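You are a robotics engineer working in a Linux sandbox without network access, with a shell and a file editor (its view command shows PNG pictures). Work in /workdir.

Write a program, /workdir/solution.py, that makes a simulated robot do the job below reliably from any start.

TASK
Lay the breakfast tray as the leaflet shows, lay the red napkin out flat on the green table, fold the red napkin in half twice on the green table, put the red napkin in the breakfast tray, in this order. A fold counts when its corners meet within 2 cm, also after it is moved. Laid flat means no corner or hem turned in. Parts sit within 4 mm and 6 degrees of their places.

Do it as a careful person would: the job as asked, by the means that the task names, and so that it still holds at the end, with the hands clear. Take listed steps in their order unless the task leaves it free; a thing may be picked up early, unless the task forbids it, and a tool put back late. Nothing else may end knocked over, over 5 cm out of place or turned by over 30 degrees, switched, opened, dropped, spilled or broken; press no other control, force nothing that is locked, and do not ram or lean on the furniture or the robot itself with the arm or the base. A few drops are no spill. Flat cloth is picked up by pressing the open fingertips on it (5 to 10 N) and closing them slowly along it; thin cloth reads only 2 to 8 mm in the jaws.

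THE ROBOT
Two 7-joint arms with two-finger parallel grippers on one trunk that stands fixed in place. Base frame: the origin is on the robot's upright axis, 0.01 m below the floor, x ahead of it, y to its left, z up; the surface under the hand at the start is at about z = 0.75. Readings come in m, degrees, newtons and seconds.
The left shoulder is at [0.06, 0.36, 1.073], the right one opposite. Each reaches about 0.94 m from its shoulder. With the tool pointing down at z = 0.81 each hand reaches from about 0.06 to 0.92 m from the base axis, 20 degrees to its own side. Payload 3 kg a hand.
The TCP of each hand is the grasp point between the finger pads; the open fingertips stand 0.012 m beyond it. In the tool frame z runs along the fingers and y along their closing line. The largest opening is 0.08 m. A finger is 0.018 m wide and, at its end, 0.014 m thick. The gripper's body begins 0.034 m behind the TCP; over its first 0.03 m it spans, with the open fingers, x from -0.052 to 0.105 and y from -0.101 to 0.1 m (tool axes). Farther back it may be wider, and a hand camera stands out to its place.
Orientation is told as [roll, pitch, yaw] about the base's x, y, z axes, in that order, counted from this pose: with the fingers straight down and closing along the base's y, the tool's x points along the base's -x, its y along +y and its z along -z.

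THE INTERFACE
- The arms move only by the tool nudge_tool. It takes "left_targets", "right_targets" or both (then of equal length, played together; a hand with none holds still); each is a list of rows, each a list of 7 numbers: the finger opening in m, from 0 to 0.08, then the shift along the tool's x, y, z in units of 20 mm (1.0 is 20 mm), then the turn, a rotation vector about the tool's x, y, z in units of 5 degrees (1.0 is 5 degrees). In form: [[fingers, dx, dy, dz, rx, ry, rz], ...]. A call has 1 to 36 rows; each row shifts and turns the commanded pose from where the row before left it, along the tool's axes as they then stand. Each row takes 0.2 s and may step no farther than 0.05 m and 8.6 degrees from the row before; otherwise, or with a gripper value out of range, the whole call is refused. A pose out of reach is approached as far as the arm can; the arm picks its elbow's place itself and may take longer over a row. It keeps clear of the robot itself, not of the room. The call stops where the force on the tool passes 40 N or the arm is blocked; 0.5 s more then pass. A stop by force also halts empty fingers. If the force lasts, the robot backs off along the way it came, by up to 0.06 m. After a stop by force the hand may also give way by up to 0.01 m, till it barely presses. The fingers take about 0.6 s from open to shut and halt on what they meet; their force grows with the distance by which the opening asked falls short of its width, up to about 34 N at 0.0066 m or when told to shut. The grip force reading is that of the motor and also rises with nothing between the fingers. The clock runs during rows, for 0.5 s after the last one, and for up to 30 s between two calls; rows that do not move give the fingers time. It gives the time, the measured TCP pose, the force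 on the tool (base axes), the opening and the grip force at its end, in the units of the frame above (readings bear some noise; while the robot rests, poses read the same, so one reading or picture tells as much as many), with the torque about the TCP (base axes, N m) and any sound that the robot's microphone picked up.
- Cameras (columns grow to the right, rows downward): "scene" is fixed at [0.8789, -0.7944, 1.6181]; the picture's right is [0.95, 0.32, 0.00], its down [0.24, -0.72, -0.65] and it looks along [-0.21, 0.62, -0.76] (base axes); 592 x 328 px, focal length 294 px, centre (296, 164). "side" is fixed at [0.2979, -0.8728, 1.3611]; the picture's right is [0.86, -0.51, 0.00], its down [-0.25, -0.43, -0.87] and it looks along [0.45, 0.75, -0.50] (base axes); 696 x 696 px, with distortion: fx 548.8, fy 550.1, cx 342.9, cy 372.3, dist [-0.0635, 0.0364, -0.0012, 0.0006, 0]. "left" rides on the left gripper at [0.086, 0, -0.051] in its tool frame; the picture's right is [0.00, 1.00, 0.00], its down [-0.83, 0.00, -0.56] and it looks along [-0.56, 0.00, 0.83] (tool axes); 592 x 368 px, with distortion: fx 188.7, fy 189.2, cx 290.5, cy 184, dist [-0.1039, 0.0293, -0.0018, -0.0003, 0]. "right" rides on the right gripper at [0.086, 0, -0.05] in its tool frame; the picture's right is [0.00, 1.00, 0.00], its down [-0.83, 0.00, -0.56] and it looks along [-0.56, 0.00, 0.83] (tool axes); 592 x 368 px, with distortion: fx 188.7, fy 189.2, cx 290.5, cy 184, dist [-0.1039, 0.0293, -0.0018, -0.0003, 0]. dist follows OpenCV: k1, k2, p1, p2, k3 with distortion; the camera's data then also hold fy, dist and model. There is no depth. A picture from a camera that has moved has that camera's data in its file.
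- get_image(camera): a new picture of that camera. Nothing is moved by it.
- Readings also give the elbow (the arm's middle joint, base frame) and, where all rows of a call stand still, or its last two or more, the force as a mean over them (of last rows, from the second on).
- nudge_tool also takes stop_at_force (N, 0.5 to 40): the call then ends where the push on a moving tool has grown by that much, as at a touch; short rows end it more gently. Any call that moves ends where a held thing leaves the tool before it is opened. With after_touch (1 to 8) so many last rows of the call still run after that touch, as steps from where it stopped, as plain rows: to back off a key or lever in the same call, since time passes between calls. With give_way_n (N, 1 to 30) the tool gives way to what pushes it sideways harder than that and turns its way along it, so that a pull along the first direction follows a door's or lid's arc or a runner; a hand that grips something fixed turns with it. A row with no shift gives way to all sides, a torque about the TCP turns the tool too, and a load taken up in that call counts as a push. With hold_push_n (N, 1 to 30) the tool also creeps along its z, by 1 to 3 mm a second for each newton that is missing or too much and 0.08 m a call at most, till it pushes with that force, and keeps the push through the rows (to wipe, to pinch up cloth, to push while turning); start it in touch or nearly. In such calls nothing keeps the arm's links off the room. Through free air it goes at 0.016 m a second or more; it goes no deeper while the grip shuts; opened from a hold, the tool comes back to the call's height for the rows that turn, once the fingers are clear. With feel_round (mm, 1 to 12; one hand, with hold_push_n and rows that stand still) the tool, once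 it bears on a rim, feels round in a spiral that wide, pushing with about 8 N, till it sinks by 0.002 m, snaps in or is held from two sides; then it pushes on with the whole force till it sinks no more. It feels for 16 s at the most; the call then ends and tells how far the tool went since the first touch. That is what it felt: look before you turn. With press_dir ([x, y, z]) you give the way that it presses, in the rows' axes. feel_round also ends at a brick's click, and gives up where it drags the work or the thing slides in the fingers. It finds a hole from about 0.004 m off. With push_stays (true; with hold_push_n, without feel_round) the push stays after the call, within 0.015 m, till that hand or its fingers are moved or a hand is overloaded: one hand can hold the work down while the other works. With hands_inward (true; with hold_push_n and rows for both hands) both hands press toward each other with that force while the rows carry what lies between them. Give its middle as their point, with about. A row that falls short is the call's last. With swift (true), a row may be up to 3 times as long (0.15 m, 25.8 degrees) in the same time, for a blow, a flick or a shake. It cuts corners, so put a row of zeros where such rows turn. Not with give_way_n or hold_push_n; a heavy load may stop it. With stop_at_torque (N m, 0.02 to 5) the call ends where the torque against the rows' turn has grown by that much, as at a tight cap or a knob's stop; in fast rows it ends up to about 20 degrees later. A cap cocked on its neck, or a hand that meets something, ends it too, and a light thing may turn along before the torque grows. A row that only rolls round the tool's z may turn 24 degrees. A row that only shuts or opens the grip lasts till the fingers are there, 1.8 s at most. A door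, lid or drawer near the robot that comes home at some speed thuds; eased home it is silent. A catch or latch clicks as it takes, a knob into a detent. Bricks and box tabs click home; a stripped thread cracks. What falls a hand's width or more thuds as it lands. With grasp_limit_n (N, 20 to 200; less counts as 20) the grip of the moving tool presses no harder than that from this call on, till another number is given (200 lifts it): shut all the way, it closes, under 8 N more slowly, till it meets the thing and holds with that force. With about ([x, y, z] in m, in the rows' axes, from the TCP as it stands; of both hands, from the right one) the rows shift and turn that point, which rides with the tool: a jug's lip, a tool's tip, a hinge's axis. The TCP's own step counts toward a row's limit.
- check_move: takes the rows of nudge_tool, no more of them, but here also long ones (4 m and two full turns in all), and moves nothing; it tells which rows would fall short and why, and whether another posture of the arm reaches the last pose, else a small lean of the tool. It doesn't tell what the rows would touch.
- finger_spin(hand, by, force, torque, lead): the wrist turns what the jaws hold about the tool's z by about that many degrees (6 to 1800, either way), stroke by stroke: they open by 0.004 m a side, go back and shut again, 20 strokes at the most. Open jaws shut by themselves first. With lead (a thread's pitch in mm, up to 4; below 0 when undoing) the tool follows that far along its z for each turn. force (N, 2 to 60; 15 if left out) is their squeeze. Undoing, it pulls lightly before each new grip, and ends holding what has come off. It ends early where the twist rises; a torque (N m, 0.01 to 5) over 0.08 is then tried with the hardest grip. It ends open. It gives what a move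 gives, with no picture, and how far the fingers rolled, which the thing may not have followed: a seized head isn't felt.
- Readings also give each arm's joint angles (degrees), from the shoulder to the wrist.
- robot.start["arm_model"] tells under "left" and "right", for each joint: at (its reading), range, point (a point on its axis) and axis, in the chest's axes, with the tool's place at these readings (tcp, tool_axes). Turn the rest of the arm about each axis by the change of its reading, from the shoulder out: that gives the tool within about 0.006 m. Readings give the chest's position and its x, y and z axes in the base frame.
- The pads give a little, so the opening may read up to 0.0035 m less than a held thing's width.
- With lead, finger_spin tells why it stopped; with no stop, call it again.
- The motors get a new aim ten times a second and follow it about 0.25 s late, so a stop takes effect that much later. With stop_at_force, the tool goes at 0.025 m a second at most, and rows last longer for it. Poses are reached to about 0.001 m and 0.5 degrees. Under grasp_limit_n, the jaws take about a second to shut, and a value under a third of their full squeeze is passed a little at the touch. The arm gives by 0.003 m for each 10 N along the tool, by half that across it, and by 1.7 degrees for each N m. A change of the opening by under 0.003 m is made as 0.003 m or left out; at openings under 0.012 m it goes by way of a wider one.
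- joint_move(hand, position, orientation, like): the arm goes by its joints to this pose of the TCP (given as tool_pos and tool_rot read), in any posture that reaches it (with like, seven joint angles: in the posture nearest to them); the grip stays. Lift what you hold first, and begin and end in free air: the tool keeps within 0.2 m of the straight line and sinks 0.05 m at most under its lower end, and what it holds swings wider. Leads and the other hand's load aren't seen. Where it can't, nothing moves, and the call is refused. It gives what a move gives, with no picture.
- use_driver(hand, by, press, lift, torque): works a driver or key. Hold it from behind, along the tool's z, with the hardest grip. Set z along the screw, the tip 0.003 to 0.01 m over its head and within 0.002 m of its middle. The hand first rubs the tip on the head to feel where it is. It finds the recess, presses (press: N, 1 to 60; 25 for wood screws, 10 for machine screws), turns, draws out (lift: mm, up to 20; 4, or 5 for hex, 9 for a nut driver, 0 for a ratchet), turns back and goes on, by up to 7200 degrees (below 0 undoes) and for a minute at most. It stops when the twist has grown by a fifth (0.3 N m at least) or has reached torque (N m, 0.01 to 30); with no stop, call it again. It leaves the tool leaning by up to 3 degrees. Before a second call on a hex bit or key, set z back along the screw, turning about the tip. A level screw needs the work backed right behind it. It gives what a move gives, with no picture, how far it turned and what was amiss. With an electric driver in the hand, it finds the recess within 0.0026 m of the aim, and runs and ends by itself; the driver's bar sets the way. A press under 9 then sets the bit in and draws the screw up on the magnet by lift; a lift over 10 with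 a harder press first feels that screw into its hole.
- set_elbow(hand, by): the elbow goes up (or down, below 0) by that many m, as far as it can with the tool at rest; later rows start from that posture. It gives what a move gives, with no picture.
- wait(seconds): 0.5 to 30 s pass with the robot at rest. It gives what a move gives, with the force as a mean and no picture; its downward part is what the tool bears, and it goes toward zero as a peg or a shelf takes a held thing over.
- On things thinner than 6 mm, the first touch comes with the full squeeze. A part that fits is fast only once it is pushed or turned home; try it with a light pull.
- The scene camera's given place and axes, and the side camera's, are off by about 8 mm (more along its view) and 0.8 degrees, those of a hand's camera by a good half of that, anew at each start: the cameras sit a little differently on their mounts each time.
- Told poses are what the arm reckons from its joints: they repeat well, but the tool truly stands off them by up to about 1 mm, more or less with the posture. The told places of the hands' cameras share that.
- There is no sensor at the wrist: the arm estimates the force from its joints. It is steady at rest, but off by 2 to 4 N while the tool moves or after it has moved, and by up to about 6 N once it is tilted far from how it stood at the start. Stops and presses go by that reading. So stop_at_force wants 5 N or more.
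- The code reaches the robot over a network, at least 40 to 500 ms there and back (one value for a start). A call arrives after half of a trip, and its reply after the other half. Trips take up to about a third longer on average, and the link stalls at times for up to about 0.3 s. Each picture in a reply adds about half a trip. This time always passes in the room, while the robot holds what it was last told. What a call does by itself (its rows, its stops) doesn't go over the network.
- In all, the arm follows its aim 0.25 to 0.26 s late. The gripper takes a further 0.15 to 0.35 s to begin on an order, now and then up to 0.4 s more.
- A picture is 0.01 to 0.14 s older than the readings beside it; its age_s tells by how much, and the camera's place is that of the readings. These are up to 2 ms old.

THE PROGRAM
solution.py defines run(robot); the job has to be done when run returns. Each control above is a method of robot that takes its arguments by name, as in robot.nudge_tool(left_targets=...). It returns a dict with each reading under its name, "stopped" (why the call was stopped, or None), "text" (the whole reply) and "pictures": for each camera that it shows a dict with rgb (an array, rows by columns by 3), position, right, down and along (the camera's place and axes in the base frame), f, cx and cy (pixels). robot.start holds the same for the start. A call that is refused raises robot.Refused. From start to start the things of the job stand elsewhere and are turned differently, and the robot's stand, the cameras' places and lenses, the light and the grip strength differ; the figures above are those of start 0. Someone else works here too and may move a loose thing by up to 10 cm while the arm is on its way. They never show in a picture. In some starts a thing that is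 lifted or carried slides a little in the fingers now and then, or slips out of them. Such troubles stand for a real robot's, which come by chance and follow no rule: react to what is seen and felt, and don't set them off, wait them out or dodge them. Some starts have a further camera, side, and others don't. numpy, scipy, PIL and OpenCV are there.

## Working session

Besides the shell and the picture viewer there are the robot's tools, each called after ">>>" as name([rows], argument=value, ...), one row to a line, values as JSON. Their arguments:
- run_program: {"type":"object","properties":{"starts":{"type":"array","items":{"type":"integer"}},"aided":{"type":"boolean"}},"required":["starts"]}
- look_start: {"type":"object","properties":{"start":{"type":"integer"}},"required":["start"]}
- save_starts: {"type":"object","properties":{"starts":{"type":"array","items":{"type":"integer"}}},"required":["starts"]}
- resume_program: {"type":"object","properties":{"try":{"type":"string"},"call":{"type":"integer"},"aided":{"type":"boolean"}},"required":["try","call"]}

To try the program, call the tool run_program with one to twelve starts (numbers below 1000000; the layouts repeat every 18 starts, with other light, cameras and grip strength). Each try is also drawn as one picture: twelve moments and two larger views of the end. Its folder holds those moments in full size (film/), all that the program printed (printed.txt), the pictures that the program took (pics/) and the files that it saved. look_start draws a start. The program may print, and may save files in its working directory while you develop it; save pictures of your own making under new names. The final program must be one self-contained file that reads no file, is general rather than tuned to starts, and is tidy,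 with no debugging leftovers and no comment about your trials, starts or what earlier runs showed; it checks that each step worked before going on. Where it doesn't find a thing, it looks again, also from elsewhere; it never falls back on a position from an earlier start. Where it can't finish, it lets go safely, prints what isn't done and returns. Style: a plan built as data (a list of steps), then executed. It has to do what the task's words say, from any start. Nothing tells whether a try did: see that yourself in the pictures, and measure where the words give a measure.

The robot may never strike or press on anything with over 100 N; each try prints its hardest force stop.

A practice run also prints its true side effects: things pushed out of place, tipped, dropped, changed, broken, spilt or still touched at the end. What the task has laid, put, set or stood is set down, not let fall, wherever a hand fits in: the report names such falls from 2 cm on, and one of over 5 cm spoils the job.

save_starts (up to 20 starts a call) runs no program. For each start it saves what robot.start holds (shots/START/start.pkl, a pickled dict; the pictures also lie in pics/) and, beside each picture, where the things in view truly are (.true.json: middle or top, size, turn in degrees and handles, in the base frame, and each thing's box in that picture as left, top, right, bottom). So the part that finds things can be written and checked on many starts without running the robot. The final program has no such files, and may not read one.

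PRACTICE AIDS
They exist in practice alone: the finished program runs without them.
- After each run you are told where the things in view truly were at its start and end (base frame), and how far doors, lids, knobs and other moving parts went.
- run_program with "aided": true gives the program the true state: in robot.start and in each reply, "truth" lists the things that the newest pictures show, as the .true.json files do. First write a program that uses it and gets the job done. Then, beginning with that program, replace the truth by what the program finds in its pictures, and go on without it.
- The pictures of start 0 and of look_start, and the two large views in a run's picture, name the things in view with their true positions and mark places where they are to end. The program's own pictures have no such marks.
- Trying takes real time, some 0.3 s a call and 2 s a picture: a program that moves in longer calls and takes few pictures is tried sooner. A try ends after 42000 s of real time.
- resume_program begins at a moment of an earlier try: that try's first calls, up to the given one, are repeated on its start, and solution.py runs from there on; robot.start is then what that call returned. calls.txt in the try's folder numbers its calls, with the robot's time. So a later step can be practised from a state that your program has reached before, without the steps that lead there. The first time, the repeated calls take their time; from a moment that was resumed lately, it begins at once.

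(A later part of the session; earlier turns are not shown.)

```bash
cd /workdir && ls && wc -l src/* && cat build.sh
```

```text
J.pkl
__pycache__
ba.pkl
ba.py
build.sh
cc.py
dev
ed.py
ex.sh
flat.pkl
fv.py
lay.py
lg.sh
lib.py
ln.sh
mock.py
mont.py
nl.sh
pad.py
pad2.py
pics
runs
rv.py
sh.py
shots
solution.py
sq.py
src
src_old1
src_old2
src_old3
src_old4
src_old5
src_old6
src_old7
start0
sv.py
t1.py
t10.py
t11.py
t12.py
t13.py
t14.py
t15.py
t16.py
t17.py
t18.py
t19.py
t2.py
t20.py
t3.py
t4.py
t5.py
t6.py
t7.py
t8.py
t9.py
t_list.py
tc.py
tops.py
tv1.py
tv2.py
tv3.py
tv4.py
tv5.py
vis.py
   131 src/10_base.py
   129 src/20_shapes.py
   179 src/30_view.py
   179 src/40_world.py
   169 src/50_arms.py
   172 src/60_bench.py
   335 src/70_parts.py
   144 src/80_cloth.py
   254 src/85_lift.py
   352 src/90_napkin.py
    57 src/95_plan.py
  2101 total
#!/bin/sh
# build.sh [extra dev files]: concatenates src/*.py (+ dev files) into solution.py
cd /workdir && cat src/*.py "$@" > solution.py && cat src/*.py dev/debug.py > lib.py && python3 -m py_compile solution.py
```

```bash
cd /workdir && cat src/10_base.py src/20_shapes.py src/30_view.py
```

```text
"""Lay the breakfast tray, then spread the napkin, fold it twice and put it in the tray.

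The job is the list PLAN at the end of this file. Lengths are in metres and angles in degrees.
A tool pose is [x, y, z, roll, pitch, yaw] as the robot reads it; a frame is a 4 x 4 matrix.
"""
from collections import namedtuple
from contextlib import suppress
from copy import copy
from functools import cached_property
from itertools import islice, product

import cv2
import numpy as np
from scipy import ndimage
from scipy.optimize import least_squares
from scipy.spatial.distance import cdist
from scipy.spatial.transform import Rotation

HANDS = ("left", "right")
UP = np.array([0.0, 0.0, 1.0])


class Setback(Exception):
    """An attempt did not work out; the step may be tried again."""


class Undone(Setback):
    """The napkin has to be laid out afresh."""


# ---------------------------------------------------------------- geometry

def norm(v):
    return np.linalg.norm(v, axis=-1)


def unit(v):
    return v / np.maximum(norm(v), 1e-12)[..., None]


def heading(angle):
    """The level unit vector that points that many degrees left of the base's x."""
    return np.array([np.cos(np.radians(angle)), np.sin(np.radians(angle)), 0.0])


def bearing(v):
    return np.degrees(np.arctan2(v[1], v[0]))


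def wrapped(angle, middle=0.0, period=360.0):
    return (angle - middle + period / 2) % period - period / 2 + middle


def angle_between(a, b):
    return np.degrees(np.arccos(np.clip(np.sum(unit(a) * unit(b), -1), -1, 1)))


def frame(rotation, origin):
    result = np.eye(4)
    result[:3, :3], result[:3, 3] = rotation, origin
    return result


def level_frame(origin, yaw=0.0, tilt=0.0):
    """A frame whose z leans by tilt toward the heading yaw."""
    return frame(Rotation.from_euler("yz", [tilt, yaw], degrees=True).as_matrix(), origin)


def shifted(start, by):
    """The frame moved by by[:3] and turned about its own origin by the rotation vector by[3:]."""
    turn = cv2.Rodrigues(np.radians(np.asarray(by[3:6], float)))[0]
    return frame(turn @ start[:3, :3], start[:3, 3] + by[:3])


def inverse(f):
    return frame(f[:3, :3].T, -f[:3, :3].T @ f[:3, 3])


def placed(f, points):
    return np.asarray(points, float) @ f[:3, :3].T + f[:3, 3]


def pose(position, yaw=0.0, lean=0.0, roll=0.0):
    """A tool pose. A positive lean tips the hand about its closing line, camera side up."""
    return np.array([*position, roll, lean, yaw], float)


def raised(p, by):
    result = np.array(p, float)
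    result[2] += by
    return result


def at_height(p, z):
    return raised(p, z - p[2])


POINTING_DOWN = np.diag([-1.0, 1.0, -1.0])


def tool_frame(p):
    return frame(Rotation.from_euler("xyz", p[3:], degrees=True).as_matrix() @ POINTING_DOWN, p[:3])


def tool_pose(f):
    return np.r_[f[:3, 3], Rotation.from_matrix(f[:3, :3] @ POINTING_DOWN).as_euler("xyz", degrees=True)]


def tipped(p, toward, angle):
    """The tool pose with its fingers swung by this angle from straight down toward a level direction."""
    return tool_pose(shifted(tool_frame(p), np.r_[0, 0, 0, angle * unit(np.cross(toward, UP))]))


def carried(p, motion):
    """The tool pose after a level motion, given as a frame."""
    return np.r_[placed(motion, p[:3]), p[3:5], p[5] + bearing(motion[:, 0])]


def box(xs, ys, zs, spacing=1.0):
    """A lattice of points that fills the box with these ranges."""
    axes = [np.linspace(a, b, int(abs(b - a) / spacing) + 2) for a, b in (xs, ys, zs)]
    return np.array(list(product(*axes)))


def circle(radius, z, count):
    """Points and counter-clockwise tangents of a level circle round the z axis."""
    a = np.linspace(0, 2 * np.pi, count, endpoint=False)
    return (np.c_[radius * np.cos(a), radius * np.sin(a), np.full(count, z)],
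            np.c_[-np.sin(a), np.cos(a), np.zeros(count)])


# ---------------------------------------------------------------- shapes of the things

# An outline is what edges a shape shows to an eye: points, tangents (the inside lies to their
# left) and for each the change of colour on the way out; a cue of zeros stands for any change.
Outline = namedtuple("Outline", "points tangents cues")
ANY_CHANGE, BRIGHTER, GREENER = (0.0, 0.0, 0.0), (0.33, 0.33, 0.33), (-0.62, 1.0, 0.0)

FINGERTIP, PALM = 0.012, 0.0325
OPEN = 0.08
PAD_EDGES = 0.001 * np.array([
    [[9.3, 49.1, 9.2], [9.3, 38.8, 9.0]], [[9.2, 49.2, -6.0], [9.2, 49.4, 8.9]],
    [[-8.9, 40.0, -5.5], [-8.9, 49.3, -5.5]], [[-8.0, 40.1, 0.7], [-9.0, 40.0, -5.7]],
    [[-5.9, 39.8, 11.3], [-7.8, 39.8, 7.6]]])
HAND_BODY = np.vstack([box((-0.019, 0.019), (-0.104, 0.104), (-0.06, -0.034), 0.016),
                       box((-0.032, 0.032), (-0.104, 0.104), (-0.11, -0.07), 0.03),
                       box((-0.052, -0.03), (-0.02, 0.02), (-0.083, -0.043), 0.016),
                       box((0.06, 0.108), (-0.02, 0.02), (-0.085, -0.046), 0.016),
                       box((-0.05, 0.05), (-0.06, 0.06), (-0.26, -0.14), 0.045)])
LINE_OF_SIGHT = np.linspace([0.08, 0, -0.045], [0.03, 0, 0.0], 8)

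TRAY_HALF = np.array([0.158, 0.124])
TRAY_TOP, TRAY_FLOOR = 0.018, 0.006
TRAY_BED, TRAY_BED_HALF = np.array([-0.034, 0.0, TRAY_FLOOR]), 0.118
WELLS = [(0.121, 0.080, 0.0265), (0.121, 0.020, 0.0215), (0.121, -0.036, 0.0225), (0.121, -0.088, 0.0175)]


def joined(pieces):
    """One outline from (points, tangents, cue) pieces."""
    return Outline(*(np.concatenate([np.broadcast_to(piece[k], piece[0].shape) for piece in pieces])
                     for k in range(3)))


def finger_points(gap):
    """Points that fill the two fingers, in the tool's frame."""
    one = np.vstack([box((-0.009, 0.009), (0, 0.014), (-0.006, FINGERTIP)),
                     box((-0.01, 0.01), (0.01, 0.027), (-0.034, -0.022))]) + [0, gap / 2, 0]
    return np.vstack([one, one * [1, -1, 1]])


def pad_outline(eye):
    """The black pads of the fully open fingers, in the tool's frame."""
    pieces = []
    for (a, b), side in product(PAD_EDGES, (1, -1)):
        mirror = np.array([1, side, 1])
        pieces.append((np.linspace(a, b, 9)[2:-2] * mirror, unit(b - a) * mirror * side, BRIGHTER))
    return joined(pieces)


def tray_border(eye):
    pieces = []
    for out in map(heading, (0, 90, 180, 270)):
        along = np.cross(UP, out)
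        depth, half = abs(out[:2]) @ TRAY_HALF, abs(along[:2]) @ TRAY_HALF - 0.01
        middle = out * depth + UP * (0.0 if eye @ out > depth else TRAY_TOP)
        pieces.append((np.linspace(middle - along * half, middle + along * half, 32), along, GREENER))
    return joined(pieces)


def well_rims(eye):
    rims = [(circle(radius, TRAY_TOP, 28), [x, y, 0]) for x, y, radius in WELLS]
    return joined([(points + middle, tangents, BRIGHTER) for (points, tangents), middle in rims])


def tray_outline(eye):
    return joined([tray_border(eye), well_rims(eye)])


class Part:
    """A round part. Its frame has the origin at half height and z along the axis."""

    def __init__(self, name, colour, pieces, grip_height, lying, rim=True):
        """pieces: convex stretches of the profile as (radius, height) in mm; lying: (tilt, height)."""
        pieces = [0.001 * np.array(piece, float) for piece in pieces]
        self.name, self.colour, self.lying, self.rim = name, colour, lying, rim
        self.profile = np.concatenate(pieces)
        self.radius, self.height = self.profile.max(axis=0)
        self.grip = grip_height - self.height / 2
        self.skins = [np.concatenate([circle(r, z - self.height / 2, 60)[0] for r, z in piece])
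                      for piece in pieces]
        self.skin = np.concatenate(self.skins)[::5]

    def width_at(self, z):
        return 2 * np.interp(z + self.height / 2, self.profile[:, 1], self.profile[:, 0])

    def sunk(self, depth):
        """What shows of the part when it sits that deep in a hollow."""
        twin = copy(self)
        floor = [-1, -1, depth - self.height / 2]
        twin.skins, twin.skin = [np.maximum(skin, floor) for skin in self.skins], np.maximum(self.skin, floor)
        return twin

    def outline(self, eye):
        sight = unit(-eye)
        across = unit(np.cross(sight, [0.36, 0.48, 0.8]))
        plane = np.array([across, np.cross(across, sight)]).T

        def flat(points):
            return (1000 * (points - eye) @ plane / ((points - eye) @ sight)[:, None]).astype(np.float32)

        hulls = [skin[cv2.convexHull(flat(skin), returnPoints=False)[:, 0]] for skin in self.skins]
        pieces = []
        for hull in hulls:
            loop = np.vstack([hull, hull[:1]])
            run = np.r_[0, np.cumsum(norm(np.diff(flat(loop), axis=0)))]
            at = np.interp(np.linspace(0, run[-1], 56 // len(hulls), endpoint=False), run, range(len(loop)))
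            k = at.astype(int)
            points = loop[k] + (loop[k + 1] - loop[k]) * (at - k)[:, None]
            steps = np.roll(points, -1, axis=0) - np.roll(points, 1, axis=0)
            shown = np.ones(len(points), bool)
            for other in (flat(h) for h in hulls if h is not hull):
                shown &= [cv2.pointPolygonTest(other, p.tolist(), False) < 0 for p in flat(points)]
            pieces.append((points[shown], unit(steps[shown]), ANY_CHANGE))
        if self.rim and eye[2] > self.height / 2:
            pieces.append((*circle(self.profile[-1, 0], self.height / 2, 32), ANY_CHANGE))
        return joined(pieces)


EGG_PROFILE = [(21.5 * np.sin(a) * (1 + 0.125 * np.cos(a)), 28.5 * (1 - np.cos(a)))
               for a in np.linspace(0, np.pi, 31)]
GLASS = Part("juice glass", "blue", [[(25, 0), (28, 82)]], 0.066, (88, 0.0265))
CUP = Part("egg cup", "white", [[(20, 0), (20, 13), (12, 18)], [(12, 18), (20, 30), (23.5, 52)]],
           0.043, (86, 0.0217))
JAR = Part("honey jar", "gold", [[(19, 0), (21, 2), (21, 45), (20.3, 46)]], 0.036, (90, 0.021))
SHAKER = Part("salt shaker", "white", [[(16, 0), (16, 58), (10, 63), (4, 64)]], 0.046, (90, 0.016), rim=False)
EGG = Part("egg", "white", [EGG_PROFILE], 0.0335, (92, 0.0205), rim=False)
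PARTS = (GLASS, CUP, JAR, SHAKER, EGG)
EGG_IN_REST = 0.036


# ---------------------------------------------------------------- pictures

class Mount:
    """Where a hand's camera is said to sit in the tool's frame, and how far off that it is."""

    def __init__(self, told):
        self.told, self.error = told, np.zeros(6)


def camera_frame(picture):
    axes = np.array([picture["right"], picture["down"], picture["along"]], float).T
    return frame(Rotation.from_matrix(axes).as_matrix(), picture["position"])


def sample(image, pixels):
    """The image's values at these (column, row) places, interpolated."""
    flat = np.clip(pixels, -9, 9999).astype(np.float32).reshape(-1, 2)
    grid = np.resize(flat, (len(flat) // 512 + 1, 512, 2))
    values = cv2.remap(image, grid, None, cv2.INTER_LINEAR, borderMode=cv2.BORDER_REPLICATE)
    return values.reshape(-1, *image.shape[2:])[:len(flat)].reshape(pixels.shape[:-1] + image.shape[2:])


class View:
    """One picture with its camera, its edges and its colours."""

    def __init__(self, picture, mount=None, gap=OPEN):
        self.rgb = np.asarray(picture["rgb"], np.float32)
        self.told, self.mount, self.gap = camera_frame(picture), mount, gap
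        self.focal = np.array([picture["f"], picture.get("fy", picture["f"])], float)
        self.centre = np.array([picture["cx"], picture["cy"]], float) - 0.5
        self.dist = np.array(picture.get("dist", np.zeros(5)), float)
        self.find_colours()
        self.settle()

    @cached_property
    def slopes(self):
        r, g, b = cv2.split(np.log(cv2.GaussianBlur(self.rgb, (0, 0), 0.8) + 15))
        tones = cv2.merge([(r + g + b) / 3, 2 * (r - g), 2 * (b - g)])
        return [cv2.Sobel(tones, cv2.CV_32F, dx, 1 - dx, scale=0.125) for dx in (1, 0)]

    def find_colours(self):
        """A mask for each colour. Tints are counted from the table's green, which takes out the cast."""
        r, g, b = cv2.split(np.log(cv2.GaussianBlur(self.rgb, (0, 0), 0.7) + 4))
        table = (g - r > 0.1) & (g - b > 0.15)
        usual = [np.median(c[table]) for c in (r - g, b - g)] if table.sum() > 500 else [-0.24, -0.3]
        red, blue = r - g - np.float32(usual[0]), b - g - np.float32(usual[1])
        green = (red < 0.2) & (abs(blue) < 0.19) & (red + blue < 0.28)
        levels = np.clip(100 + 500 * red * green, 0, 255).astype(np.uint8)
        redder = red - (cv2.medianBlur(levels, 61) - 100.0) / 500 > 0.09
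        cloth = (red > 0.5) & (blue > 0.14 - 0.6 * np.maximum(red - 0.8, 0))
        masks = {"green": green, "red": cloth,
                 "foreign": (redder | ~green) & ~cloth,
                 "blue": (blue > 0.15) & (red < blue - 0.05),
                 "gold": (red > 0.2) & (blue < -0.4),
                 "wood": (red > 0.45) & (blue < 0.14) & ~cloth,
                 "white": redder & (red < 0.6) & (blue > -0.15) & (blue < red + 0.05) | (g > np.log(250))}
        self.masks = {name: mask * np.uint8(255) for name, mask in masks.items()}

    def settle(self):
        """Take up the mount's present error: place the camera and mask the hand in its picture."""
        self.frame = self.told
        self.clear = np.zeros(self.rgb.shape[:2], np.float32)
        self.clear[3:-3, 3:-3] = 1
        if self.mount:
            self.frame = self.told @ shifted(np.eye(4), self.mount.error)
            self.tool = self.told @ inverse(self.mount.told)
            half = self.gap / 2
            pad = box((-0.0095, 0.0095), (half, half + 0.014), (-0.007, FINGERTIP))
            shank = np.vstack([box((-0.01, 0.01), (half + 0.008, half + 0.016), (-0.007, -0.005)),
                               box((-0.011, 0.011), (half + 0.004, half + 0.028), (-0.04, -0.028))])
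            shapes = [points * [1, side, 1] for points in (pad, shank) for side in (1, -1)]
            shapes += [box((-0.014, 0.014), (y, y + 0.02), (-0.06, -0.034)) for y in np.arange(-0.11, 0.1, 0.02)]
            for points in shapes:
                self.ignore(placed(self.tool, points))
        self.eye = self.frame[:3, 3]

    def ignore(self, points):
        """Mask what lies behind the convex thing that these points span."""
        hull = cv2.convexHull(np.round(self.project(points)).astype(np.int32))
        cv2.fillConvexPoly(self.clear, hull, 0)
        cv2.polylines(self.clear, [hull], True, 0, 4)

    def pixels(self, points):
        """Where points given in the camera's own frame show."""
        depth = np.maximum(points[..., 2], 1e-3)
        x, y = points[..., 0] / depth, points[..., 1] / depth
        k1, k2, p1, p2, k3 = self.dist
        r = np.minimum(x * x + y * y, 9.0)
        scale = 1 + r * (k1 + r * (k2 + r * k3))
        return np.stack([x * scale + 2 * p1 * x * y + p2 * (r + 2 * x * x),
                         y * scale + 2 * p2 * x * y + p1 * (r + 2 * y * y)], -1) * self.focal + self.centre

    def project(self, points):
        return self.pixels(placed(inverse(self.frame), points))

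    def shows(self, pixels):
        return sample(self.clear, pixels) > 0.99

    def colours(self, points):
        """For each colour, which of the points show in it; under "seen", which show at all."""
        pixels = self.project(points)
        seen = self.shows(pixels)
        return {"seen": seen, **{name: seen & (sample(mask, pixels) > 127) for name, mask in self.masks.items()}}

    def trace(self, points, tangents):
        """Pixels and outward normals of an outline given in the camera's frame."""
        pixels = self.pixels(points)
        along = unit(self.pixels(points + 0.0005 * tangents) - pixels)
        return pixels, np.stack([-along[..., 1], along[..., 0]], -1)

    def support(self, shape, where, shifts=np.zeros((1, 3))):
        """How much of the shape's outline lies on edges, and how much of it shows, for each shift."""
        outline = shape(placed(inverse(where), self.eye))
        to_camera = inverse(self.frame)
        points = placed(to_camera, placed(where, outline.points) + shifts[:, None])
        pixels, out = self.trace(points, outline.tangents @ (to_camera @ where)[:3, :3].T)
        gx, gy = (sample(slope, pixels) for slope in self.slopes)
        across = norm(gx * out[..., :1] + gy * out[..., 1:])
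        along = norm(gx * out[..., 1:] - gy * out[..., :1])
        shown = self.shows(pixels) & (sample(self.masks["red"], pixels - 2.5 * out) < 128)
        strength = np.maximum(across - 2 * along, 0) / (across + 0.04)
        return (strength * shown).mean(axis=1), shown.mean(axis=1)

    def match(self, outline, to_camera, reach):
        """The strongest edge within reach pixels of each outline point: place, normal and weight."""
        pixels, out = self.trace(placed(to_camera, outline.points), outline.tangents @ to_camera[:3, :3].T)
        steps = np.arange(-reach - 3, reach + 3.01, 0.5)
        line = pixels[:, None] + out[:, None] * steps[:, None]
        sideways = out[:, None, ::-1] * [1, -1]
        profile = np.mean([sample(self.rgb, line + k * sideways) for k in (-1.5, -0.5, 0.5, 1.5)], axis=0)
        slope, relative = (2 * ndimage.gaussian_filter1d(p, 1.5, axis=1, order=1)[:, 5:-5]
                           for p in (profile, 80 * np.log(profile + 25)))
        strength = np.where(outline.cues.any(axis=1)[:, None], np.sum(slope * outline.cues[:, None], -1),
                            norm(relative))
        rows, k = np.arange(len(pixels)), strength[:, 1:-1].argmax(axis=1) + 1
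        before, peak, after = (strength[rows, k + i] for i in (-1, 0, 1))
        found = (peak > np.maximum(before, after)) & (peak > 1.5)
        offset = steps[5:-5][k] + found * 0.25 * (before - after) / np.minimum(before - 2 * peak + after, -1e-6)
        return pixels + out * offset[:, None], out, found * np.minimum(peak / 6, 1)


def support(views, shape, where, shifts=np.zeros((1, 3))):
    """The share of the shape's outline that lies on edges in these views, for each shift."""
    on_edges, shown = np.sum([view.support(shape, where, shifts) for view in views], axis=0)
    return on_edges / np.maximum(shown, 0.6)


def fit(terms, spread, reaches):
    """The numbers, each about its spread from zero, that bring outlines onto the pictures' edges.

    A term is (view, shape, to_camera), where to_camera(numbers) is the shape's frame in the camera's.
    """
    spread = np.asarray(spread, float)
    numbers = np.zeros(len(spread))
    for reach in reaches:
        matches = []
        for view, shape, to_camera in terms:
            where = to_camera(numbers * spread)
            outline = shape(inverse(where)[:3, 3])
            edges, out, weight = view.match(outline, where, reach)
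            use = (weight > 0) & (view.shows(edges) | (shape is pad_outline))
            matches.append((view, to_camera, outline.points[use], edges[use], out[use] * weight[use, None]))
        soft = max(reach / 6, 0.5)

        def misses(x):
            miss = np.concatenate([np.sum((view.pixels(placed(to_camera(x * spread), points)) - edges) * out, 1)
                                   for view, to_camera, points, edges, out in matches])
            return np.r_[np.sign(miss) * soft * np.sqrt(np.log1p((miss / soft) ** 2)), x]

        numbers = least_squares(misses, numbers, ftol=1e-4, xtol=1e-4, max_nfev=15).x
    return numbers * spread


def refined(views, shape, where, spread, reaches=(3, 2)):
    """The frame near where in which the shape fits the views best."""
    terms = [(view, shape, lambda x, back=inverse(view.frame): back @ shifted(where, x)) for view in views]
    return shifted(where, fit(terms, spread, reaches))
```

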